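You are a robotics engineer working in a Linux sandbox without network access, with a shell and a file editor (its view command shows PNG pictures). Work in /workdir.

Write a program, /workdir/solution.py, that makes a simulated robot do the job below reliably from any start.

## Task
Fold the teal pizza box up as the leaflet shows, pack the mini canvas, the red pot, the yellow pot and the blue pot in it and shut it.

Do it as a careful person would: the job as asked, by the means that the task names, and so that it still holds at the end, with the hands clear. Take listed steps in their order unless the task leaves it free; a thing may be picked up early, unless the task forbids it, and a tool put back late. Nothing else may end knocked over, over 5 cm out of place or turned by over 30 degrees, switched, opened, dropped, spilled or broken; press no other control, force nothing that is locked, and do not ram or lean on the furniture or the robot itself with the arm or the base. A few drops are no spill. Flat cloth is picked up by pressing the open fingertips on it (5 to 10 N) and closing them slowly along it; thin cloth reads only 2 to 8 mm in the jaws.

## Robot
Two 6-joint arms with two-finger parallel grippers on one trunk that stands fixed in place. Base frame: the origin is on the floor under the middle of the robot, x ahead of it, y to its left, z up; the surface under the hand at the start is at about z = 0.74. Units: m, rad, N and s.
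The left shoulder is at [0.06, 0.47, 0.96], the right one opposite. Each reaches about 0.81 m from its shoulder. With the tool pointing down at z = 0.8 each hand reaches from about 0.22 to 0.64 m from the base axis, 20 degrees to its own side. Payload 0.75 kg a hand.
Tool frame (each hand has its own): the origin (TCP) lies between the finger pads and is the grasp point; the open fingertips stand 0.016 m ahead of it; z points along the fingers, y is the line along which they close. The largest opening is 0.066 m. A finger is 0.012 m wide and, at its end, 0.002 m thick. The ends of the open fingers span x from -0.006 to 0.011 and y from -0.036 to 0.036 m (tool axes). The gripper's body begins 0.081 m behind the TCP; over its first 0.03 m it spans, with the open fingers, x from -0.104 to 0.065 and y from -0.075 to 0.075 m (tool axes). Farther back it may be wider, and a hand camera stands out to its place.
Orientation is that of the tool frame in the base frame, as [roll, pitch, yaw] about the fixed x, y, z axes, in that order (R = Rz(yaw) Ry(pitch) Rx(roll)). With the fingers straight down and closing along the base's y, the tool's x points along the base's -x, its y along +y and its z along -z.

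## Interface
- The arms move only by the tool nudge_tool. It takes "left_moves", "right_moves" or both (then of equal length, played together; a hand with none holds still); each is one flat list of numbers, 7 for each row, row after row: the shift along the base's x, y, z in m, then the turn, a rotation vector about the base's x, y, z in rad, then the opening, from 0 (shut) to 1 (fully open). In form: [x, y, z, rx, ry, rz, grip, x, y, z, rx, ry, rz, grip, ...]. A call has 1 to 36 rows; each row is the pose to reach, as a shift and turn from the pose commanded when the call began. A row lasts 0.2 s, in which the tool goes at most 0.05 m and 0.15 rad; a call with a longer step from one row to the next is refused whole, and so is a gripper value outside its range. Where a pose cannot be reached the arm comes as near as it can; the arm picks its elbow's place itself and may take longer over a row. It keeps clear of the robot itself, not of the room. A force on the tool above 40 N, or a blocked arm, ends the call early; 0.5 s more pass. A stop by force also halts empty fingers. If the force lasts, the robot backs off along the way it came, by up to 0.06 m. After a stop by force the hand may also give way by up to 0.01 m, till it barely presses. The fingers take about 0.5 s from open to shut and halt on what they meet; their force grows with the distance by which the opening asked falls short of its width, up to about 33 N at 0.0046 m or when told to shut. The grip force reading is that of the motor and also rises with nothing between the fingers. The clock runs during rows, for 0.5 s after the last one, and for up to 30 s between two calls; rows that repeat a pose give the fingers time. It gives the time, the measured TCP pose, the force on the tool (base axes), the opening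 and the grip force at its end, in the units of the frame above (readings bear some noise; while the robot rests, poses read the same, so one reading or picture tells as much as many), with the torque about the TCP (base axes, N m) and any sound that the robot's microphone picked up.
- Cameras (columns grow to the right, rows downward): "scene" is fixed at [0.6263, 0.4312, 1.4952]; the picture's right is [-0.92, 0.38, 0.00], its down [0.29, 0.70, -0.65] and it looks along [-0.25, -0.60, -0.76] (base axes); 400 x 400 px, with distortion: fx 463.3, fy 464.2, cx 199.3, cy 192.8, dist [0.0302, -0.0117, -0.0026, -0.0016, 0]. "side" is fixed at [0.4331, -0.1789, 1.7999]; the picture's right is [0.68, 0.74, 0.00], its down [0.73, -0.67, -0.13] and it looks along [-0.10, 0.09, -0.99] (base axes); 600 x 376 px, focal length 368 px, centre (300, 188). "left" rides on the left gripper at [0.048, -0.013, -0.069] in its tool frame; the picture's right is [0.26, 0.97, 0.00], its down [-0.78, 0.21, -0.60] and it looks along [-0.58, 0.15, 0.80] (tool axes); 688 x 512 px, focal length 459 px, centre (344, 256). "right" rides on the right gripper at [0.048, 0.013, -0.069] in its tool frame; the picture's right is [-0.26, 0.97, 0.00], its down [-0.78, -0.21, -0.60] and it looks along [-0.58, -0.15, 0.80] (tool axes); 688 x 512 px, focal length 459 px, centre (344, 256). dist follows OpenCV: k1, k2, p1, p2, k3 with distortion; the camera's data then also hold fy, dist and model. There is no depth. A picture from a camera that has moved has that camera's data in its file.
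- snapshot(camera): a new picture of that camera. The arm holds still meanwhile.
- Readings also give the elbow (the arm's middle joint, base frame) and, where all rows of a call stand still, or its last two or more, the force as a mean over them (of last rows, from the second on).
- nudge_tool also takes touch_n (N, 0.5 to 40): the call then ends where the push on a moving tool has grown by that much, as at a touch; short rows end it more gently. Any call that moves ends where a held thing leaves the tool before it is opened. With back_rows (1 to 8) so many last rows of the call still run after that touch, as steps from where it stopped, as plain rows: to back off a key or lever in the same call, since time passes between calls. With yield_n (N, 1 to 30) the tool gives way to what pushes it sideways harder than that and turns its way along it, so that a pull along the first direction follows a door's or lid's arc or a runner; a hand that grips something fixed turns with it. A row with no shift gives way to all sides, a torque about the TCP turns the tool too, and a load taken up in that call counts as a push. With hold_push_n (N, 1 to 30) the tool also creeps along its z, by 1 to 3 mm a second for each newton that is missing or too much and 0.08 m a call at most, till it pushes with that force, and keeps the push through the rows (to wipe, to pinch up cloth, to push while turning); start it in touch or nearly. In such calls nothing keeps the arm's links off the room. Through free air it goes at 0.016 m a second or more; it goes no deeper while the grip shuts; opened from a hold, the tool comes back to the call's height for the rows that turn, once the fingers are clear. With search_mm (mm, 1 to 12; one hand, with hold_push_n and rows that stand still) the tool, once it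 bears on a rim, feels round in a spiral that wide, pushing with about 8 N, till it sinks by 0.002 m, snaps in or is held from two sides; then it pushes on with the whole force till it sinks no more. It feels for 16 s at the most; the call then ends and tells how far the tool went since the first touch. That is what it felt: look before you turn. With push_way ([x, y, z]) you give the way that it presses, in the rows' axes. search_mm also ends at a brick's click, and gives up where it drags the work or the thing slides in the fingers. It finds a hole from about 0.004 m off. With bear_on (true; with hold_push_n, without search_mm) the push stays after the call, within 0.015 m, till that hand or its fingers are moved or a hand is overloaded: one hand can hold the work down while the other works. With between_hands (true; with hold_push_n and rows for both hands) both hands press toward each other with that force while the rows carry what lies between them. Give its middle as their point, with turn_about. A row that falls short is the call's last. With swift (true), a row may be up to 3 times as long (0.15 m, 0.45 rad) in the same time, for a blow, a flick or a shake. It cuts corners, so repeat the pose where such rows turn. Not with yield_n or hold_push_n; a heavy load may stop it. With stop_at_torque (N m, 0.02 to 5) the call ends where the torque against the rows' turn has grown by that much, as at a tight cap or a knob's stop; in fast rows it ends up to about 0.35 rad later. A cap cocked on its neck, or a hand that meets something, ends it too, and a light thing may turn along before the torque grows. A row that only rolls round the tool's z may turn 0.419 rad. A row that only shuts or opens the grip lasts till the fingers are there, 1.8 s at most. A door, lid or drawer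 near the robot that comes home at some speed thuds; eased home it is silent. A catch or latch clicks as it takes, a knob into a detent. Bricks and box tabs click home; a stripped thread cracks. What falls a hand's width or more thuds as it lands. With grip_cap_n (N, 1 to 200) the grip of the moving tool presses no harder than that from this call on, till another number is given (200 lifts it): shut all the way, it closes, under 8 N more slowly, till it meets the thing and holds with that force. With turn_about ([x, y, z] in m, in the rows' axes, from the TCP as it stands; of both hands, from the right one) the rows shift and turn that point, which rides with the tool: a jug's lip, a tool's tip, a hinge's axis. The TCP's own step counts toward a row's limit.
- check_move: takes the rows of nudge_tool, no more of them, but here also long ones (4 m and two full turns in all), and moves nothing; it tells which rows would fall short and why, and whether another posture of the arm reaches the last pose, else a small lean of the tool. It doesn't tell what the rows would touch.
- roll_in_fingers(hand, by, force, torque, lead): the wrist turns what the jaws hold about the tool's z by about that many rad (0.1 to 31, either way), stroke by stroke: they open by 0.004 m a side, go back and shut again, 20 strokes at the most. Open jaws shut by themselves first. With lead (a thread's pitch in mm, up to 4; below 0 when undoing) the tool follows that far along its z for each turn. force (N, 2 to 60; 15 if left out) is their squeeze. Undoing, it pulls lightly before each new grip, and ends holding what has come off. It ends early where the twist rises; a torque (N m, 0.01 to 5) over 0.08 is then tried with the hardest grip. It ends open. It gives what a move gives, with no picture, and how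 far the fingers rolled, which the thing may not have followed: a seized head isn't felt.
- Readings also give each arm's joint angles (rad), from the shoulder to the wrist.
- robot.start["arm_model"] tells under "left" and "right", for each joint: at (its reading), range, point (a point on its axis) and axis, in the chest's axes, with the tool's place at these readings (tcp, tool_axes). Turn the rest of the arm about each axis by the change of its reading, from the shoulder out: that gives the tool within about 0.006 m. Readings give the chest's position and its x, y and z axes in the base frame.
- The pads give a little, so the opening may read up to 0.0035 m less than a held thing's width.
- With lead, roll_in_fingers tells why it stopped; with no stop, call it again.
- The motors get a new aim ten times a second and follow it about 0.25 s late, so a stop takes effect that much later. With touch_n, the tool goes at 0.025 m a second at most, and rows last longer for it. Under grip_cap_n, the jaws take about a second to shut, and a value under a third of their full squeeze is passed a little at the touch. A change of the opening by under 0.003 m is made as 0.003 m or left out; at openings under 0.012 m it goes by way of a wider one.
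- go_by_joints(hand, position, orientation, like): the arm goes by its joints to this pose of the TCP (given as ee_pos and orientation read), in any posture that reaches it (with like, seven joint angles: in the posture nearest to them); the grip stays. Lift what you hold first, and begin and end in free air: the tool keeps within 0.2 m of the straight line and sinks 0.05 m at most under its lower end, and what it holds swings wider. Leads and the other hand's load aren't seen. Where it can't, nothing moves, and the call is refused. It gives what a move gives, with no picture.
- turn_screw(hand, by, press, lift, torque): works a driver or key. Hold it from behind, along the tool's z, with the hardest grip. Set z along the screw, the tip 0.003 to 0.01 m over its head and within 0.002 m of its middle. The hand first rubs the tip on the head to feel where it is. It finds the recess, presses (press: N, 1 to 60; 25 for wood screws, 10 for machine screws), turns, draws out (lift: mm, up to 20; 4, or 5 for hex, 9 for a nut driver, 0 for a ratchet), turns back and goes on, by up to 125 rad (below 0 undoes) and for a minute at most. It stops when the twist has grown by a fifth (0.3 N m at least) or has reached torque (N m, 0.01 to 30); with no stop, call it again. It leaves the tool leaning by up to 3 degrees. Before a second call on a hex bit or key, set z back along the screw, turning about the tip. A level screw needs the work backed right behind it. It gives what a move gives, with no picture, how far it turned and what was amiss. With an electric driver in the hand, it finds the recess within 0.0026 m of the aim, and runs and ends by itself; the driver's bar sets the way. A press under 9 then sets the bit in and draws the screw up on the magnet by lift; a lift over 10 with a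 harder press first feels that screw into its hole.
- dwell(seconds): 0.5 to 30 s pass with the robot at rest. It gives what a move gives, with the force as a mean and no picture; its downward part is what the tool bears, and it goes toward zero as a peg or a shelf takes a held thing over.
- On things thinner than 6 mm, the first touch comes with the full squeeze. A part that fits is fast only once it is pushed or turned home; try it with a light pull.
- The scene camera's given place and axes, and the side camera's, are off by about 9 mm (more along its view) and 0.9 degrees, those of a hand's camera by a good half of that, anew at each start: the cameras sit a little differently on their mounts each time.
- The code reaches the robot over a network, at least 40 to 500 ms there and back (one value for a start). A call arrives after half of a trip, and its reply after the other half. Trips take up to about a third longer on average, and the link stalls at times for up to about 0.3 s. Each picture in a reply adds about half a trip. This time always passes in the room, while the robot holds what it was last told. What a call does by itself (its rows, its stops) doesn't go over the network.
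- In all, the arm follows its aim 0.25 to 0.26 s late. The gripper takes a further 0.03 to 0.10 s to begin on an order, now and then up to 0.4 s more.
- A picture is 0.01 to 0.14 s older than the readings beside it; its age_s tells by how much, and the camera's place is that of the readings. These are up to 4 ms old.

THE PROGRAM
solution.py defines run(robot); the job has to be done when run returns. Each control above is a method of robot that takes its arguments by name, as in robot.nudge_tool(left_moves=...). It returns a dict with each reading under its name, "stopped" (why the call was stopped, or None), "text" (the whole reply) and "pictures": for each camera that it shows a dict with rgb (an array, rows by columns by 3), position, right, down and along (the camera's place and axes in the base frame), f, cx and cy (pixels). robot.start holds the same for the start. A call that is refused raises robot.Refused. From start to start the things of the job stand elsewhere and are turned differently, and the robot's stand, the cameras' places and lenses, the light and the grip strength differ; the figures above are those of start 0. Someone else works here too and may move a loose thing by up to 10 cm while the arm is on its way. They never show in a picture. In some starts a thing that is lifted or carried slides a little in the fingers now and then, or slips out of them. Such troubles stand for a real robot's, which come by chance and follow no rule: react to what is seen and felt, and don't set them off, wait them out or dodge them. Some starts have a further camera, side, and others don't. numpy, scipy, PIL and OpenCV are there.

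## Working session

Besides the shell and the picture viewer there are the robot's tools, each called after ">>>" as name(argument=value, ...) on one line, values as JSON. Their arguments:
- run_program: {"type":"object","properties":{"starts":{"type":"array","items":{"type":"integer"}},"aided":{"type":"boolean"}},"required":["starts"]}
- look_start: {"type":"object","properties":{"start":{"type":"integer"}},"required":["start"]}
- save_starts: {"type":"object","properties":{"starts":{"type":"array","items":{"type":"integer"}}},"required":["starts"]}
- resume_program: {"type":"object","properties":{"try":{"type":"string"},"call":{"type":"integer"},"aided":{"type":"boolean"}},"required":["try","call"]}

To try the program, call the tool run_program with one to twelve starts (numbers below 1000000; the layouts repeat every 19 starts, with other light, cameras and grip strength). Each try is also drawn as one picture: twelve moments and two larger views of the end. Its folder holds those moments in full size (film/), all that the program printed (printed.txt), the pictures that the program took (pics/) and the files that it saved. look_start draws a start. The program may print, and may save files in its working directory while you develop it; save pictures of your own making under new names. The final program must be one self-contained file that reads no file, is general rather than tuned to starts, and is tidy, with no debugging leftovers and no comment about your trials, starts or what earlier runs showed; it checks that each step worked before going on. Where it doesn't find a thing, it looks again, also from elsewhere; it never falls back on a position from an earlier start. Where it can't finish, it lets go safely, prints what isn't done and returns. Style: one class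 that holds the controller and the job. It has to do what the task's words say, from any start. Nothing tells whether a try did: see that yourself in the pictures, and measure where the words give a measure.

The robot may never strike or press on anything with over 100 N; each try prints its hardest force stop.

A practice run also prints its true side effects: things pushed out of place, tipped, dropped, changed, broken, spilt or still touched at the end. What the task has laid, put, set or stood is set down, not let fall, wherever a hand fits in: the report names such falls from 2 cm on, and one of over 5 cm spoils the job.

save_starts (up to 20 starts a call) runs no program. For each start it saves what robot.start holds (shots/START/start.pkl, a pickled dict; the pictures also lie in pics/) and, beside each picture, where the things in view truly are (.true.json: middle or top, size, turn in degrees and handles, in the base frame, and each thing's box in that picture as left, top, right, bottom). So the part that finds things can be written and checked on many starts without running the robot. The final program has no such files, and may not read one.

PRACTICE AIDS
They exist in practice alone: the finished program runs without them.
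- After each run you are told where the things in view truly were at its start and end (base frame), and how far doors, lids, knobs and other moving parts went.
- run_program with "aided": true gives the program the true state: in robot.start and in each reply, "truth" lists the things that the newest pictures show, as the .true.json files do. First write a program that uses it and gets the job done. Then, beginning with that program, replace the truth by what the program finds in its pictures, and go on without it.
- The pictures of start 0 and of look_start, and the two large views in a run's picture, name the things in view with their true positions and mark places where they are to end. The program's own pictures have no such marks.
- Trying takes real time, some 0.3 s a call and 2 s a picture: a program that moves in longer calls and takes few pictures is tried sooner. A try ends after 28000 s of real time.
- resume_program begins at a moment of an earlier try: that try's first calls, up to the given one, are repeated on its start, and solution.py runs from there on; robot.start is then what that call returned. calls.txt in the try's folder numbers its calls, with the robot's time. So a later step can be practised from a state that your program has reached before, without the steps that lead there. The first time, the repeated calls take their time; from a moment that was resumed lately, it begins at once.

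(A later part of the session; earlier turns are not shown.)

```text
truly, at the end (base frame, m): teal pizza box middle [0.371, -0.083, 0.741], turned 167.0 degrees; mini canvas middle [0.336, -0.103, 0.752], turned 166.0 degrees; teal pizza box inside top [0.37, -0.085, 0.743], turned 167.0 degrees; red pot middle [0.4, -0.115, 0.753], turned 23.0 degrees; yellow pot middle [0.414, -0.045, 0.753], turned -83.0 degrees; blue pot middle [0.346, -0.023, 0.753], turned -18.0 degrees; teal pizza box lid middle [0.365, -0.108, 0.84], turned to 63.4 degrees (shut 90.0, open 0.0); teal pizza box back wall middle [0.349, -0.175, 0.767], turned to 83.1 degrees (shut 90.0, open 0.0); teal pizza box right back ear middle [0.294, -0.156, 0.767], turned to 89.1 degrees (shut 90.0, open 0.0); teal pizza box right lid wing middle [0.287, -0.076, 0.825], turned to 87.0 degrees (shut 90.0, open 0.0); teal pizza box left back ear middle [0.408, -0.182, 0.767], turned to 89.1 degrees (shut 90.0, open 0.0); teal pizza box left lid wing middle [0.449, -0.113, 0.825], turned to 87.5 degrees (shut 90.0, open 0.0); teal pizza box lid flap middle [0.385, -0.02, 0.877], turned to 63.3 degrees (shut 90.0, open 0.0); teal pizza box right side middle [0.286, -0.064, 0.767], turned to 89.1 degrees (shut 90.0, open 0.0); teal pizza box left side middle [0.455, -0.102, 0.767], turned to 89.2 degrees (shut 90.0, open 0.0); teal pizza box right front ear middle [0.334, 0.016, 0.767], turned to 89.6 degrees (shut 90.0, open 0.0)
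truly, parts that move: teal pizza box right side turns from 90 (shut) to 0 (open) degrees: 0 at the start, 0 to 146 on the way, 89.1 at the end; teal pizza box right front ear turns from 90 (shut) to 0 (open) degrees: -0 at the start, -22.5 to 149.8 on the way, 89.6 at the end; teal pizza box right back ear turns from 90 (shut) to 0 (open) degrees: 0 at the start, -22.9 to 149.3 on the way, 89.1 at the end; teal pizza box front wall turns from 90 (shut) to 0 (open) degrees: -0 at the start, -0.1 to 90.7 on the way, 89.5 at the end; teal pizza box inner wall turns from 90 (shut) to 0 (open) degrees: 0 at the start, 0 to 109.1 on the way, 94 at the end; teal pizza box wall top turns from 90 (shut) to 0 (open) degrees: -0 at the start, -0.6 to 97.9 on the way, 85.2 at the end; teal pizza box back wall turns from 90 (shut) to 0 (open) degrees: -0 at the start, -1 to 90.5 on the way, 83.1 at the end; teal pizza box left side turns from 90 (shut) to 0 (open) degrees: 0 at the start, 0 to 145.3 on the way, 89.2 at the end
FAILED 16 ['16:628:the lid is not shut', '16:646:the front wall is not in the jaws', '16:664:the front wall is not in the jaws'] | 371,-83,167 Rs=89 Ls=89 Rfe=90 Rbe=89 Lbe=89 bw=83 lid=63 Rw=87 Lw=88 flap=63

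start 139: the program ran to its end; ended at 1479 s after 780 calls; force stops 2, the hardest at 40 N; side effects: none; picture: runs/080_start139/film.png
truly, at the start (base frame, m): teal pizza box middle [0.353, -0.101, 0.741], turned 156.0 degrees; mini canvas middle [0.607, 0.054, 0.749], turned -36.0 degrees; teal pizza box inside top [0.352, -0.102, 0.743], turned 156.0 degrees; red pot middle [0.4, 0.166, 0.75], turned -153.0 degrees; yellow pot middle [0.57, -0.175, 0.75], turned 171.0 degrees; blue pot middle [0.603, 0.168, 0.75], turned -156.0 degrees; teal pizza box right front ear middle [0.299, 0.053, 0.741], turned to -0.0 degrees (shut 90.0, open 0.0); teal pizza box inner wall middle [0.425, 0.059, 0.741], turned to 0.0 degrees (shut 90.0, open 0.0); teal pizza box wall top middle [0.413, 0.033, 0.741], turned to -0.0 degrees (shut 90.0, open 0.0); teal pizza box front wall middle [0.401, 0.006, 0.741], turned to -0.0 degrees (shut 90.0, open 0.0); teal pizza box right side middle [0.25, -0.054, 0.741], turned to 0.0 degrees (shut 90.0, open 0.0); teal pizza box right back ear middle [0.203, -0.161, 0.741], turned to 0.0 degrees (shut 90.0, open 0.0); teal pizza box back wall middle [0.305, -0.207, 0.741], turned to -0.0 degrees (shut 90.0, open 0.0); teal pizza box left front ear middle [0.503, -0.039, 0.741], turned to -0.0 degrees (shut 90.0, open 0.0); teal pizza box left side middle [0.455, -0.147, 0.741], turned to 0.0 degrees (shut 90.0, open 0.0); teal pizza box left back ear middle [0.407, -0.253, 0.741], turned to 0.0 degrees (shut 90.0, open 0.0)
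truly, at the end (base frame, m): teal pizza box middle [0.41, 0.021, 0.741], turned 170.0 degrees; mini canvas middle [0.376, -0.006, 0.752], turned 169.0 degrees; teal pizza box inside top [0.41, 0.02, 0.743], turned 170.0 degrees; red pot middle [0.442, -0.017, 0.753], turned 162.0 degrees; yellow pot middle [0.453, 0.058, 0.753], turned -110.0 degrees; blue pot middle [0.382, 0.072, 0.753], turned 135.0 degrees; teal pizza box lid flap middle [0.39, -0.09, 0.958], turned to 75.4 degrees (shut 90.0, open 0.0); teal pizza box lid middle [0.387, -0.107, 0.865], turned to 40.9 degrees (shut 90.0, open 0.0); teal pizza box right lid wing middle [0.308, -0.072, 0.869], turned to 87.0 degrees (shut 90.0, open 0.0); teal pizza box right front ear middle [0.37, 0.118, 0.767], turned to 89.6 degrees (shut 90.0, open 0.0); teal pizza box wall top middle [0.426, 0.108, 0.792], turned to 93.9 degrees (shut 90.0, open 0.0); teal pizza box left lid wing middle [0.472, -0.102, 0.869], turned to 87.5 degrees (shut 90.0, open 0.0); teal pizza box front wall middle [0.426, 0.112, 0.767], turned to 89.5 degrees (shut 90.0, open 0.0); teal pizza box inner wall middle [0.425, 0.105, 0.767], turned to 85.3 degrees (shut 90.0, open 0.0); teal pizza box right side middle [0.325, 0.037, 0.767], turned to 90.8 degrees (shut 90.0, open 0.0); teal pizza box left front ear middle [0.482, 0.098, 0.767], turned to 89.6 degrees (shut 90.0, open 0.0)
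truly, parts that move: teal pizza box right front ear turns from 90 (shut) to 0 (open) degrees: -0 at the start, -29.9 to 150.4 on the way, 89.6 at the end; teal pizza box inner wall turns from 90 (shut) to 0 (open) degrees: 0 at the start, 0 to 109.6 on the way, 85.3 at the end; teal pizza box wall top turns from 90 (shut) to 0 (open) degrees: -0 at the start, -0.6 to 98.2 on the way, 93.9 at the end; teal pizza box front wall turns from 90 (shut) to 0 (open) degrees: -0 at the start, -0.1 to 90.7 on the way, 89.5 at the end; teal pizza box right side turns from 90 (shut) to 0 (open) degrees: 0 at the start, 0 to 148.8 on the way, 90.8 at the end; teal pizza box right back ear turns from 90 (shut) to 0 (open) degrees: 0 at the start, -30.4 to 150.3 on the way, 88.9 at the end; teal pizza box back wall turns from 90 (shut) to 0 (open) degrees: -0 at the start, -0.5 to 90.5 on the way, 47 at the end; teal pizza box left front ear turns from 90 (shut) to 0 (open) degrees: -0 at the start, -20.1 to 147.9 on the way, 89.6 at the end
FAILED 16 ['16:680:the lid is not shut', '16:720:stopped in row 5 (right hand): the force on the to', '16:770:stopped in row 35 (right hand): the force on the t'] | 410,21,170 Rs=91 Rfe=90 Lfe=90 fw=90 top=94 iw=85 lid=41 Rw=87 Lw=88 flap=75

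start 140: the program ran to its end; ended at 1580 s after 803 calls; force stops 0; side effects: none; picture: runs/080_start140/film.png
truly, at the start (base frame, m): teal pizza box middle [0.433, -0.26, 0.741], turned 114.0 degrees; mini canvas middle [0.663, 0.163, 0.749], turned -10.0 degrees; teal pizza box inside top [0.431, -0.261, 0.743], turned 114.0 degrees; red pot middle [0.46, -0.037, 0.75], turned -37.0 degrees; yellow pot middle [0.548, -0.028, 0.75], turned 134.0 degrees; blue pot middle [0.361, -0.034, 0.75], turned -38.0 degrees; teal pizza box back wall middle [0.326, -0.307, 0.741], turned to -0.0 degrees (shut 90.0, open 0.0); teal pizza box right side middle [0.388, -0.158, 0.741], turned to 0.0 degrees (shut 90.0, open 0.0); teal pizza box right front ear middle [0.496, -0.111, 0.741], turned to -0.0 degrees (shut 90.0, open 0.0); teal pizza box right back ear middle [0.281, -0.204, 0.741], turned to 0.0 degrees (shut 90.0, open 0.0); teal pizza box left back ear middle [0.371, -0.41, 0.741], turned to 0.0 degrees (shut 90.0, open 0.0); teal pizza box left side middle [0.478, -0.363, 0.741], turned to 0.0 degrees (shut 90.0, open 0.0); teal pizza box lid middle [0.223, -0.352, 0.741], turned to 0.0 degrees (shut 90.0, open 0.0); leaflet middle [0.506, -0.542, 0.873], turned -141.0 degrees; teal pizza box front wall middle [0.541, -0.214, 0.741], turned to -0.0 degrees (shut 90.0, open 0.0); teal pizza box right lid wing middle [0.179, -0.26, 0.741], turned to 0.0 degrees (shut 90.0, open 0.0)
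truly, at the end (base frame, m): teal pizza box middle [0.374, -0.072, 0.741], turned 163.0 degrees; mini canvas middle [0.339, -0.084, 0.752], turned -17.0 degrees; teal pizza box inside top [0.373, -0.074, 0.743], turned 163.0 degrees; red pot middle [0.4, -0.108, 0.753], turned -94.0 degrees; yellow pot middle [0.421, -0.034, 0.753], turned 72.0 degrees; blue pot middle [0.353, -0.014, 0.753], turned -86.0 degrees; teal pizza box lid middle [0.365, -0.1, 0.844], turned to 60.8 degrees (shut 90.0, open 0.0); teal pizza box back wall middle [0.345, -0.163, 0.767], turned to 82.2 degrees (shut 90.0, open 0.0); teal pizza box left back ear middle [0.403, -0.174, 0.767], turned to 89.1 degrees (shut 90.0, open 0.0); teal pizza box right lid wing middle [0.29, -0.061, 0.83], turned to 87.2 degrees (shut 90.0, open 0.0); teal pizza box left lid wing middle [0.449, -0.111, 0.83], turned to 87.3 degrees (shut 90.0, open 0.0); teal pizza box lid flap middle [0.392, -0.016, 0.887], turned to 60.9 degrees (shut 90.0, open 0.0); teal pizza box right side middle [0.291, -0.046, 0.767], turned to 89.3 degrees (shut 90.0, open 0.0); teal pizza box left side middle [0.457, -0.098, 0.767], turned to 89.4 degrees (shut 90.0, open 0.0); teal pizza box right front ear middle [0.346, 0.03, 0.767], turned to 89.6 degrees (shut 90.0, open 0.0); teal pizza box wall top middle [0.4, 0.012, 0.793], turned to 80.9 degrees (shut 90.0, open 0.0)
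truly, parts that move: teal pizza box back wall turns from 90 (shut) to 0 (open) degrees: -0 at the start, -0.7 to 90.5 on the way, 82.2 at the end; teal pizza box right side turns from 90 (shut) to 0 (open) degrees: 0 at the start, -0.1 to 146 on the way, 89.3 at the end; teal pizza box right front ear turns from 90 (shut) to 0 (open) degrees: -0 at the start, -22.6 to 150.2 on the way, 89.6 at the end; teal pizza box right back ear turns from 90 (shut) to 0 (open) degrees: 0 at the start, -22.9 to 149.8 on the way, 89.1 at the end; teal pizza box left back ear turns from 90 (shut) to 0 (open) degrees: 0 at the start, -8.6 to 149.9 on the way, 89.1 at the end; teal pizza box left side turns from 90 (shut) to 0 (open) degrees: 0 at the start, 0 to 140.2 on the way, 89.4 at the end; teal pizza box lid turns from 90 (shut) to 0 (open) degrees: 0 at the start, -1.5 to 89.9 on the way, 60.8 at the end; teal pizza box front wall turns from 90 (shut) to 0 (open) degrees: -0 at the start, -1.4 to 91.1 on the way, 89.5 at the end
FAILED 16 ['16:746:the lid is not shut', '16:777:the front wall is not in the jaws', '16:795:the front wall is not in the jaws'] | 374,-72,163 Rs=89 Ls=89 Rfe=90 Rbe=89 Lbe=89 bw=82 lid=61 Rw=87 Lw=87 flap=61

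start 141: the program ran to its end; ended at 1368 s after 718 calls; force stops 0; side effects: none; picture: runs/080_start141/film.png
truly, at the start (base frame, m): teal pizza box middle [0.284, -0.119, 0.741], turned 160.0 degrees; mini canvas middle [0.531, 0.021, 0.749], turned 134.0 degrees; teal pizza box inside top [0.284, -0.121, 0.743], turned 160.0 degrees; red pot middle [0.41, 0.12, 0.75], turned 120.0 degrees; yellow pot middle [0.505, -0.145, 0.75], turned -156.0 degrees; blue pot middle [0.622, 0.143, 0.75], turned 11.0 degrees; leaflet middle [0.605, -0.434, 0.873], turned -143.0 degrees; teal pizza box inner wall middle [0.343, 0.046, 0.741], turned to 0.0 degrees (shut 90.0, open 0.0); teal pizza box left back ear middle [0.351, -0.267, 0.741], turned to 0.0 degrees (shut 90.0, open 0.0); teal pizza box wall top middle [0.333, 0.019, 0.741], turned to -0.0 degrees (shut 90.0, open 0.0); teal pizza box left side middle [0.39, -0.157, 0.741], turned to 0.0 degrees (shut 90.0, open 0.0); teal pizza box front wall middle [0.324, -0.009, 0.741], turned to -0.0 degrees (shut 90.0, open 0.0); teal pizza box left lid wing middle [0.303, -0.372, 0.741], turned to 0.0 degrees (shut 90.0, open 0.0); teal pizza box right front ear middle [0.218, 0.029, 0.741], turned to -0.0 degrees (shut 90.0, open 0.0); teal pizza box left front ear middle [0.429, -0.046, 0.741], turned to -0.0 degrees (shut 90.0, open 0.0); teal pizza box back wall middle [0.245, -0.23, 0.741], turned to -0.0 degrees (shut 90.0, open 0.0)
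truly, at the end (base frame, m): teal pizza box middle [0.388, -0.006, 0.741], turned 167.0 degrees; mini canvas middle [0.355, -0.03, 0.752], turned 166.0 degrees; teal pizza box inside top [0.388, -0.007, 0.743], turned 167.0 degrees; red pot middle [0.417, -0.046, 0.753], turned 61.0 degrees; yellow pot middle [0.43, 0.024, 0.753], turned -78.0 degrees; blue pot middle [0.365, 0.047, 0.753], turned -63.0 degrees; teal pizza box right front ear middle [0.353, 0.093, 0.767], turned to 89.6 degrees (shut 90.0, open 0.0); teal pizza box back wall middle [0.367, -0.095, 0.767], turned to 89.4 degrees (shut 90.0, open 0.0); teal pizza box wall top middle [0.409, 0.08, 0.793], turned to 87.5 degrees (shut 90.0, open 0.0); teal pizza box left back ear middle [0.425, -0.105, 0.767], turned to 89.6 degrees (shut 90.0, open 0.0); teal pizza box front wall middle [0.409, 0.084, 0.767], turned to 89.4 degrees (shut 90.0, open 0.0); teal pizza box inner wall middle [0.408, 0.077, 0.768], turned to 91.7 degrees (shut 90.0, open 0.0); teal pizza box lid flap middle [0.407, 0.073, 0.765], turned to 87.4 degrees (shut 90.0, open 0.0); teal pizza box right side middle [0.304, 0.014, 0.767], turned to 89.6 degrees (shut 90.0, open 0.0); teal pizza box lid middle [0.387, -0.011, 0.789], turned to 92.7 degrees (shut 90.0, open 0.0); teal pizza box right lid wing middle [0.307, 0.01, 0.769], turned to 88.0 degrees (shut 90.0, open 0.0)
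truly, parts that move: teal pizza box inner wall turns from 90 (shut) to 0 (open) degrees: 0 at the start, 0 to 109.2 on the way, 91.7 at the end; teal pizza box left back ear turns from 90 (shut) to 0 (open) degrees: 0 at the start, -26.8 to 149.9 on the way, 89.6 at the end; teal pizza box wall top turns from 90 (shut) to 0 (open) degrees: -0 at the start, -0.5 to 98.2 on the way, 87.5 at the end; teal pizza box left side turns from 90 (shut) to 0 (open) degrees: 0 at the start, 0 to 147.5 on the way, 89.6 at the end; teal pizza box front wall turns from 90 (shut) to 0 (open) degrees: -0 at the start, -0.1 to 90.6 on the way, 89.4 at the end; teal pizza box left lid wing turns from 90 (shut) to 0 (open) degrees: 0 at the start, 0 to 145.9 on the way, 88 at the end; teal pizza box right front ear turns from 90 (shut) to 0 (open) degrees: -0 at the start, -21.4 to 149.3 on the way, 89.6 at the end; teal pizza box left front ear turns from 90 (shut) to 0 (open) degrees: -0 at the start, -26.4 to 149 on the way, 89.6 at the end
['16:666:the lid is not shut'] | 388,-6,167 Rs=90 Rfe=90 Rbe=90 Lbe=90 fw=89 top=88 iw=92 bw=89 lid=93 flap=87

start 145: the program ran to its end; ended at 1077 s after 581 calls; force stops 1, the hardest at 40 N; side effects: none; picture: runs/080_start145/film.png
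truly, at the start (base frame, m): teal pizza box middle [0.329, -0.249, 0.741], turned 99.0 degrees; mini canvas middle [0.581, 0.079, 0.749], turned -49.0 degrees; teal pizza box inside top [0.327, -0.25, 0.743], turned 99.0 degrees; red pot middle [0.379, -0.024, 0.75], turned -110.0 degrees; yellow pot middle [0.585, -0.019, 0.75], turned 31.0 degrees; blue pot middle [0.485, -0.026, 0.75], turned 149.0 degrees; teal pizza box right side middle [0.311, -0.139, 0.741], turned to 0.0 degrees (shut 90.0, open 0.0); teal pizza box front wall middle [0.444, -0.231, 0.741], turned to -0.0 degrees (shut 90.0, open 0.0); teal pizza box right front ear middle [0.427, -0.12, 0.741], turned to -0.0 degrees (shut 90.0, open 0.0); teal pizza box wall top middle [0.473, -0.226, 0.741], turned to -0.0 degrees (shut 90.0, open 0.0); teal pizza box inner wall middle [0.501, -0.221, 0.741], turned to 0.0 degrees (shut 90.0, open 0.0); teal pizza box left side middle [0.347, -0.36, 0.741], turned to 0.0 degrees (shut 90.0, open 0.0); teal pizza box back wall middle [0.213, -0.268, 0.741], turned to -0.0 degrees (shut 90.0, open 0.0); teal pizza box right back ear middle [0.195, -0.158, 0.741], turned to 0.0 degrees (shut 90.0, open 0.0); teal pizza box left front ear middle [0.463, -0.341, 0.741], turned to -0.0 degrees (shut 90.0, open 0.0); teal pizza box left back ear middle [0.231, -0.379, 0.741], turned to 0.0 degrees (shut 90.0, open 0.0)
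truly, at the end (base frame, m): teal pizza box middle [0.357, -0.038, 0.742], turned 179.0 degrees; mini canvas middle [0.551, 0.146, 0.749], turned -49.0 degrees; teal pizza box inside top [0.357, -0.04, 0.743], turned 179.0 degrees; red pot middle [0.584, 0.084, 0.75], turned -89.0 degrees; yellow pot middle [0.617, 0.195, 0.75], turned 50.0 degrees; blue pot middle [0.638, 0.135, 0.75], turned 169.0 degrees; teal pizza box lid middle [0.354, -0.268, 0.741], turned to 0.1 degrees (shut 90.0, open 0.0); teal pizza box right lid wing middle [0.252, -0.27, 0.742], turned to 0.3 degrees (shut 90.0, open 0.0); teal pizza box right back ear middle [0.266, -0.154, 0.767], turned to -0.8 degrees (shut 90.0, open 0.0); teal pizza box inner wall middle [0.358, 0.094, 0.783], turned to 71.7 degrees (shut 90.0, open 0.0); teal pizza box lid flap middle [0.353, -0.375, 0.742], turned to 0.0 degrees (shut 90.0, open 0.0); teal pizza box back wall middle [0.355, -0.156, 0.742], turned to -0.2 degrees (shut 90.0, open 0.0); teal pizza box wall top middle [0.359, 0.104, 0.759], turned to 31.3 degrees (shut 90.0, open 0.0); teal pizza box left back ear middle [0.447, -0.156, 0.767], turned to -6.0 degrees (shut 90.0, open 0.0); teal pizza box left lid wing middle [0.456, -0.272, 0.742], turned to 0.4 degrees (shut 90.0, open 0.0); teal pizza box right front ear middle [0.298, 0.051, 0.77], turned to 88.1 degrees (shut 90.0, open 0.0)
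truly, parts that move: teal pizza box right side turns from 90 (shut) to 0 (open) degrees: 0 at the start, -0.1 to 141.5 on the way, 84 at the end; teal pizza box front wall turns from 90 (shut) to 0 (open) degrees: -0 at the start, -0.1 to 91.7 on the way, 17.1 at the end; teal pizza box right front ear turns from 90 (shut) to 0 (open) degrees: -0 at the start, -11.2 to 149.4 on the way, 88.1 at the end; teal pizza box wall top turns from 90 (shut) to 0 (open) degrees: -0 at the start, -0.5 to 64.7 on the way, 31.3 at the end; teal pizza box inner wall turns from 90 (shut) to 0 (open) degrees: 0 at the start, 0 to 122.6 on the way, 71.7 at the end; teal pizza box left side turns from 90 (shut) to 0 (open) degrees: 0 at the start, 0 to 144.5 on the way, 85.7 at the end; teal pizza box back wall turns from 90 (shut) to 0 (open) degrees: -0 at the start, -0.6 to 1.8 on the way, -0.2 at the end; teal pizza box right back ear turns from 90 (shut) to 0 (open) degrees: 0 at the start, -11.5 to 0.7 on the way, -0.8 at the end
FAILED 7 ['5:233:stopped in row 1 (right hand): the force on the to', '7:468:the tabs have not clicked', '7:521:the front wall is not in the jaws', '7:571:the tabs have not clicked'] | 357,-38,179 Rfe=88 Lfe=88 Lbe=-6 fw=17 top=31 iw=72

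start 146: the program ran to its end; ended at 1449 s after 745 calls; force stops 0; side effects: none; picture: runs/080_start146/film.png
truly, at the start (base frame, m): teal pizza box middle [0.341, -0.256, 0.741], turned 145.0 degrees; mini canvas middle [0.643, 0.084, 0.749], turned 134.0 degrees; teal pizza box inside top [0.34, -0.257, 0.743], turned 145.0 degrees; red pot middle [0.5, 0.175, 0.75], turned -83.0 degrees; yellow pot middle [0.508, -0.071, 0.75], turned 121.0 degrees; blue pot middle [0.55, 0.0, 0.75], turned 14.0 degrees; teal pizza box front wall middle [0.408, -0.159, 0.741], turned to -0.0 degrees (shut 90.0, open 0.0); teal pizza box wall top middle [0.424, -0.136, 0.741], turned to -0.0 degrees (shut 90.0, open 0.0); teal pizza box right side middle [0.249, -0.192, 0.741], turned to 0.0 degrees (shut 90.0, open 0.0); teal pizza box inner wall middle [0.44, -0.112, 0.741], turned to 0.0 degrees (shut 90.0, open 0.0); teal pizza box right front ear middle [0.316, -0.095, 0.741], turned to -0.0 degrees (shut 90.0, open 0.0); teal pizza box left side middle [0.433, -0.32, 0.741], turned to 0.0 degrees (shut 90.0, open 0.0); teal pizza box left front ear middle [0.5, -0.223, 0.741], turned to -0.0 degrees (shut 90.0, open 0.0); teal pizza box back wall middle [0.274, -0.352, 0.741], turned to -0.0 degrees (shut 90.0, open 0.0); teal pizza box right back ear middle [0.182, -0.288, 0.741], turned to 0.0 degrees (shut 90.0, open 0.0); teal pizza box left back ear middle [0.366, -0.415, 0.741], turned to 0.0 degrees (shut 90.0, open 0.0)
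truly, at the end (base frame, m): teal pizza box middle [0.386, -0.09, 0.741], turned 168.0 degrees; mini canvas middle [0.352, -0.103, 0.752], turned -13.0 degrees; teal pizza box inside top [0.386, -0.092, 0.743], turned 168.0 degrees; red pot middle [0.414, -0.121, 0.753], turned -137.0 degrees; yellow pot middle [0.43, -0.048, 0.753], turned 157.0 degrees; blue pot middle [0.361, -0.035, 0.753], turned -45.0 degrees; teal pizza box lid middle [0.381, -0.113, 0.838], turned to 64.7 degrees (shut 90.0, open 0.0); teal pizza box back wall middle [0.366, -0.182, 0.767], turned to 83.5 degrees (shut 90.0, open 0.0); teal pizza box right lid wing middle [0.303, -0.083, 0.823], turned to 87.1 degrees (shut 90.0, open 0.0); teal pizza box left back ear middle [0.424, -0.189, 0.767], turned to 89.1 degrees (shut 90.0, open 0.0); teal pizza box left lid wing middle [0.465, -0.117, 0.823], turned to 87.2 degrees (shut 90.0, open 0.0); teal pizza box lid flap middle [0.4, -0.023, 0.873], turned to 60.3 degrees (shut 90.0, open 0.0); teal pizza box right side middle [0.301, -0.072, 0.767], turned to 89.1 degrees (shut 90.0, open 0.0); teal pizza box left side middle [0.471, -0.108, 0.767], turned to 89.2 degrees (shut 90.0, open 0.0); teal pizza box wall top middle [0.404, -0.003, 0.793], turned to 85.8 degrees (shut 90.0, open 0.0); teal pizza box right front ear middle [0.348, 0.009, 0.767], turned to 89.6 degrees (shut 90.0, open 0.0)
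truly, parts that move: teal pizza box front wall turns from 90 (shut) to 0 (open) degrees: -0 at the start, -0.1 to 90.7 on the way, 89.4 at the end; teal pizza box wall top turns from 90 (shut) to 0 (open) degrees: -0 at the start, -0.5 to 97.3 on the way, 85.8 at the end; teal pizza box right side turns from 90 (shut) to 0 (open) degrees: 0 at the start, 0 to 146.5 on the way, 89.1 at the end; teal pizza box inner wall turns from 90 (shut) to 0 (open) degrees: 0 at the start, 0 to 108.5 on the way, 93.4 at the end; teal pizza box right front ear turns from 90 (shut) to 0 (open) degrees: -0 at the start, -23.8 to 149.9 on the way, 89.6 at the end; teal pizza box left side turns from 90 (shut) to 0 (open) degrees: 0 at the start, 0 to 145.3 on the way, 89.2 at the end; teal pizza box left front ear turns from 90 (shut) to 0 (open) degrees: -0 at the start, -20.3 to 149.4 on the way, 89.6 at the end; teal pizza box back wall turns from 90 (shut) to 0 (open) degrees: -0 at the start, -0.6 to 90.5 on the way, 83.5 at the end
FAILED 16 ['16:701:the lid is not shut', '16:719:the front wall is not in the jaws', '16:737:the front wall is not in the jaws'] | 386,-90,168 Rs=89 Ls=89 Rbe=89 Lbe=89 top=86 bw=84 lid=65 Rw=87 Lw=87 flap=60

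start 147: the program ran to its end; ended at 267 s after 144 calls; force stops 1, the hardest at 40 N; side effects: none; picture: runs/080_start147/film.png
truly, at the start (base frame, m): teal pizza box middle [0.379, -0.131, 0.741], turned 19.0 degrees; mini canvas middle [0.456, 0.225, 0.749], turned -20.0 degrees; teal pizza box inside top [0.378, -0.129, 0.743], turned 19.0 degrees; red pot middle [0.549, 0.23, 0.75], turned 43.0 degrees; yellow pot middle [0.248, 0.323, 0.75], turned 73.0 degrees; blue pot middle [0.368, 0.413, 0.75], turned -41.0 degrees; teal pizza box left back ear middle [0.235, -0.057, 0.741], turned to 0.0 degrees (shut 90.0, open 0.0); teal pizza box back wall middle [0.341, -0.02, 0.741], turned to -0.0 degrees (shut 90.0, open 0.0); teal pizza box lid flap middle [0.27, 0.188, 0.741], turned to 0.0 degrees (shut 90.0, open 0.0); teal pizza box left lid wing middle [0.207, 0.056, 0.741], turned to 0.0 degrees (shut 90.0, open 0.0); teal pizza box lid middle [0.305, 0.086, 0.741], turned to 0.0 degrees (shut 90.0, open 0.0); teal pizza box right lid wing middle [0.4, 0.122, 0.741], turned to 0.0 degrees (shut 90.0, open 0.0); teal pizza box left side middle [0.273, -0.167, 0.741], turned to 0.0 degrees (shut 90.0, open 0.0); teal pizza box right back ear middle [0.447, 0.016, 0.741], turned to 0.0 degrees (shut 90.0, open 0.0); teal pizza box right side middle [0.485, -0.095, 0.741], turned to 0.0 degrees (shut 90.0, open 0.0); teal pizza box left front ear middle [0.311, -0.278, 0.741], turned to -0.0 degrees (shut 90.0, open 0.0)
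truly, at the end (base frame, m): teal pizza box middle [0.387, -0.22, 0.742], turned 101.0 degrees; mini canvas middle [0.456, 0.225, 0.749], turned -20.0 degrees; teal pizza box inside top [0.385, -0.221, 0.743], turned 101.0 degrees; red pot middle [0.549, 0.23, 0.75], turned 43.0 degrees; yellow pot middle [0.248, 0.323, 0.75], turned 73.0 degrees; blue pot middle [0.368, 0.413, 0.75], turned -41.0 degrees; teal pizza box back wall middle [0.272, -0.243, 0.742], turned to 0.0 degrees (shut 90.0, open 0.0); teal pizza box left back ear middle [0.294, -0.353, 0.742], turned to 0.5 degrees (shut 90.0, open 0.0); teal pizza box left side middle [0.409, -0.33, 0.742], turned to -0.1 degrees (shut 90.0, open 0.0); teal pizza box lid middle [0.162, -0.265, 0.741], turned to -0.2 degrees (shut 90.0, open 0.0); teal pizza box right back ear middle [0.251, -0.133, 0.742], turned to 0.0 degrees (shut 90.0, open 0.0); teal pizza box left lid wing middle [0.178, -0.365, 0.742], turned to 0.1 degrees (shut 90.0, open 0.0); teal pizza box right side middle [0.365, -0.11, 0.742], turned to -0.0 degrees (shut 90.0, open 0.0); teal pizza box right lid wing middle [0.139, -0.165, 0.741], turned to 0.1 degrees (shut 90.0, open 0.0); teal pizza box front wall middle [0.502, -0.198, 0.742], turned to 0.0 degrees (shut 90.0, open 0.0); teal pizza box left front ear middle [0.524, -0.308, 0.742], turned to 0.5 degrees (shut 90.0, open 0.0)
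truly, parts that move: teal pizza box left back ear turns from 90 (shut) to 0 (open) degrees: 0 at the start, 0 to 0.5 on the way, 0.5 at the end; teal pizza box back wall turns from 90 (shut) to 0 (open) degrees: -0 at the start, -0 to -0 on the way, 0 at the end; teal pizza box lid flap turns from 90 (shut) to 0 (open) degrees: 0 at the start, 0 to 0 on the way, 0 at the end; teal pizza box left lid wing turns from 90 (shut) to 0 (open) degrees: 0 at the start, 0 to 0.1 on the way, 0.1 at the end; teal pizza box lid turns from 90 (shut) to 0 (open) degrees: 0 at the start, -0.2 to 0 on the way, -0.2 at the end; teal pizza box right lid wing turns from 90 (shut) to 0 (open) degrees: 0 at the start, 0 to 0.1 on the way, 0.1 at the end; teal pizza box left side turns from 90 (shut) to 0 (open) degrees: 0 at the start, -0.1 to 0 on the way, -0.1 at the end; teal pizza box right back ear turns from 90 (shut) to 0 (open) degrees: 0 at the start, -0.1 to 0.2 on the way, 0 at the end
FAILED 5 ['5:102:left hand out of reach, approached as far as the a', '5:118:left hand out of reach, approached as far as the a', '5:134:stopped in row 5 (right hand): the force on the to'] | 387,-220,101
```

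```bash
cd /workdir; wc -l src/*.py; ls runs | tail -15
```

```text
   481 src/a_head.py
   243 src/b_ctrl.py
   279 src/c_see.py
   133 src/d_look.py
   249 src/e_things.py
   507 src/f_fold.py
   137 src/g_end.py
  2029 total
077_start114
078_start114
079_start114
080_start133
080_start134
080_start135
080_start136
080_start137
080_start138
080_start139
080_start140
080_start141
080_start145
080_start146
080_start147
```

```bash
cd /workdir; cat src/g_end.py
```

```text
    # --------------------------------------------------------------------------- packing

    def packed(self, name, pose):
        """Whether a thing lies in the box, clear of where the wings and the flap will go."""
        return abs(carry(np.linalg.inv(box_pose(self.mean)) @ pose, THINGS[name].points)[:, :2]).max() < 76

    def berths(self, name):
        """The free places for a thing in the box; its own is the best."""
        box, turn = box_pose(self.mean), self.box_place()[2]
        for offset in product(range(-96, 97, 8), repeat=2):
            pose = box @ shift((*np.add(BERTHS[name], offset), 2 * HALF_CARD))
            points = carry(pose, THINGS[name].points)
            if self.packed(name, pose @ shift(np.sign([*BERTHS[name], 0]) * 4)) and gap(points, self.obstacles) > 6:
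                for hand, look in product(SIDE, (90, 105)):
                    yield Target(6 * length(offset), hand, pose[:3, 3], turn - SIDE[hand] * look)

    def watch_box(self):
        self.disturb(3, 1)
        self.inspect(('left', 0, 0, 90, 110))

    def pack(self, name):
        if self.arms['left'].busy or length((self.box_place() - FOR_PACKING)[:2]) > 40:
            self.take_box()
            self.carry_box(FOR_PACKING)
            self.drop_front()
            self.inspect(('right', 0, 120, -120, 190), ('left', 0, -40, 130, 150))
        self.watch_box()
        if not self.bring(name, self.packed, self.berths, self.watch_box):
            raise Setback(f'the {name} is not in the box')

    def shut(self):
        """Push the lid over with the right hand while a left finger tucks the flap in."""
        def left(y, height, force=(0, 0, 0)):
            return self.at((0, y, height), tool(180, 45, 270), 0, force=force)

        def right(angle, reach, lean, room=0, push=0):
            wall = about(END_HINGE * Y + HALF_CARD * Z, X, min(angle, 90))
            lid = wall @ about((END_HINGE + WALL) * Y + HALF_CARD * Z, X, max(angle - 90, 0))
            point = carry(lid, (0, END_HINGE + WALL + reach, HALF_CARD - 2 - room))
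            return self.finger_at(point, tool(180, lean, 90), -Y, np.interp(angle, (95, 130), (OPEN, 0)),
                                  force=push * lid[:3, 2])

        def tuck():
            self.grab_front()
            self.carry_box(FOR_LID)
            self.drop_front()
            self.inspect(('right', 0, 150, -120, 200), ('left', 0, -60, 130, 140))
            self.park('right')
            self.glide('left', left(-84, 85))
            self.move('left', left(-84, 60), left(-84, 54, -8 * Z), step=8)
            self.arms['left'].busy, self.suspicions = True, LID_STATES
            self.glide('right', right(40, 260, 45))
            self.move('right', right(20, 230, 58), right(20, 162, 58))
            self.move('right', *(right(*way, push=1) for way in (
                (45, 158, 58), (70, 150, 50), (90, 130, 38), (110, 100, 30), (130, 85, 25), (145, 80, 25),
                (158, 80, 25))), step=12)
            self.move('left', left(-100, 62), left(-105, 92))
            self.move('left', left(-68, 98, 2 * Y), step=8)
            self.move_both({'left': [left(-76, 62, 2 * Y)], 'right': [right(170, 80, 25, push=2)]}, step=6)
            self.move('left', left(-110, 66), left(-140, 100))
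            self.arms['left'].busy = False

        self.inspect(('right', 0, 90, -120, 170), ('left', 0, -80, 130, 130))
        if self.lid_angle() < 150:
            tuck()
        else:
            self.park('left')
            self.glide('right', right(165, 80, 25, room=50))
        self.suspicions = LID_STATES
        self.move('right', right(180, 80, 25, push=10), step=5, wait=2)
        self.pause(7)
        self.move('right', right(180, 80, 25, room=2), right(180, 80, 25, room=60), step=10)
        self.expect({'back wall': 89, 'lid': 92, 'flap': 86}, 3)
        self.disturb(5, 2)
        self.inspect(('right', 0, 0, -120, 180), ('left', 0, -40, 110, 150))
        if abs(self.lid_angle() - 181) > 5:
            raise Setback('the lid is not shut')

    # --------------------------------------------------------------------------- the job

    def let_go(self):
        """Set down what the hands hold, open them and take them away."""
        for hand in sorted(SIDE, key=lambda hand: self.arms[hand].busy):
            arm = self.arms[hand]
            moves = [lambda: self.move(hand, arm.unload, step=12)] if arm.unload else []
            moves += [lambda: self.move(hand, Aim(self.tip(hand), min(self.width(hand) + 16, OPEN)), wait=2),
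                      lambda: self.move(hand, Aim(self.goal(hand) @ shift(-45 * Z)), step=15),
                      lambda: self.park(hand)]
            for move in moves:
                with suppress(Setback):
                    move()
            arm.busy, arm.unload = False, None
        self.assume(LEVEL, (TABLE, 0, 0), (0.3, 0.1, 0.1))

    def steps(self):
        yield 'finding the blank', self.find_blank
        for hand in ('right', 'left'):
            yield f'sighting the {hand} arm', partial(self.calibrate, hand)
        yield 'finding the things', self.find_things
        yield 'making room', self.clear_workplace
        yield 'raising the sides', self.fold_sides
        yield 'turning the front ears in', self.fold_front_ears
        yield 'locking the front wall', self.fold_front_wall
        yield 'turning the back ears in', self.fold_back_ears
        yield 'raising the lid', self.raise_lid
        yield 'folding the wings', self.fold_wings
        yield 'folding the flap', self.fold_flap
        for name in THINGS:
            yield f'packing the {name}', partial(self.pack, name)
        yield 'shutting the box', self.shut

    def attempt(self, step):
        """Do a step; after a setback let go and try again. Gives the last setback if it fails."""
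        for _ in range(4):
            try:
                return step()
            except Setback as setback:
                trouble = setback
                self.let_go()
                self.disturb(8, 4)
        return trouble

    def run(self):
        steps = list(self.steps())
        for done, (title, step) in enumerate(steps):
            trouble = self.attempt(step)
            if trouble:
                print(f'Stopped at {title}: {trouble}. Not done: {", ".join(name for name, _ in steps[done:])}.')
                return
        for hand in SIDE:
            with suppress(Setback):
                self.park(hand)
        print('The box is folded, packed and shut.')


def run(robot):
    PizzaBoxJob(robot).run()
```

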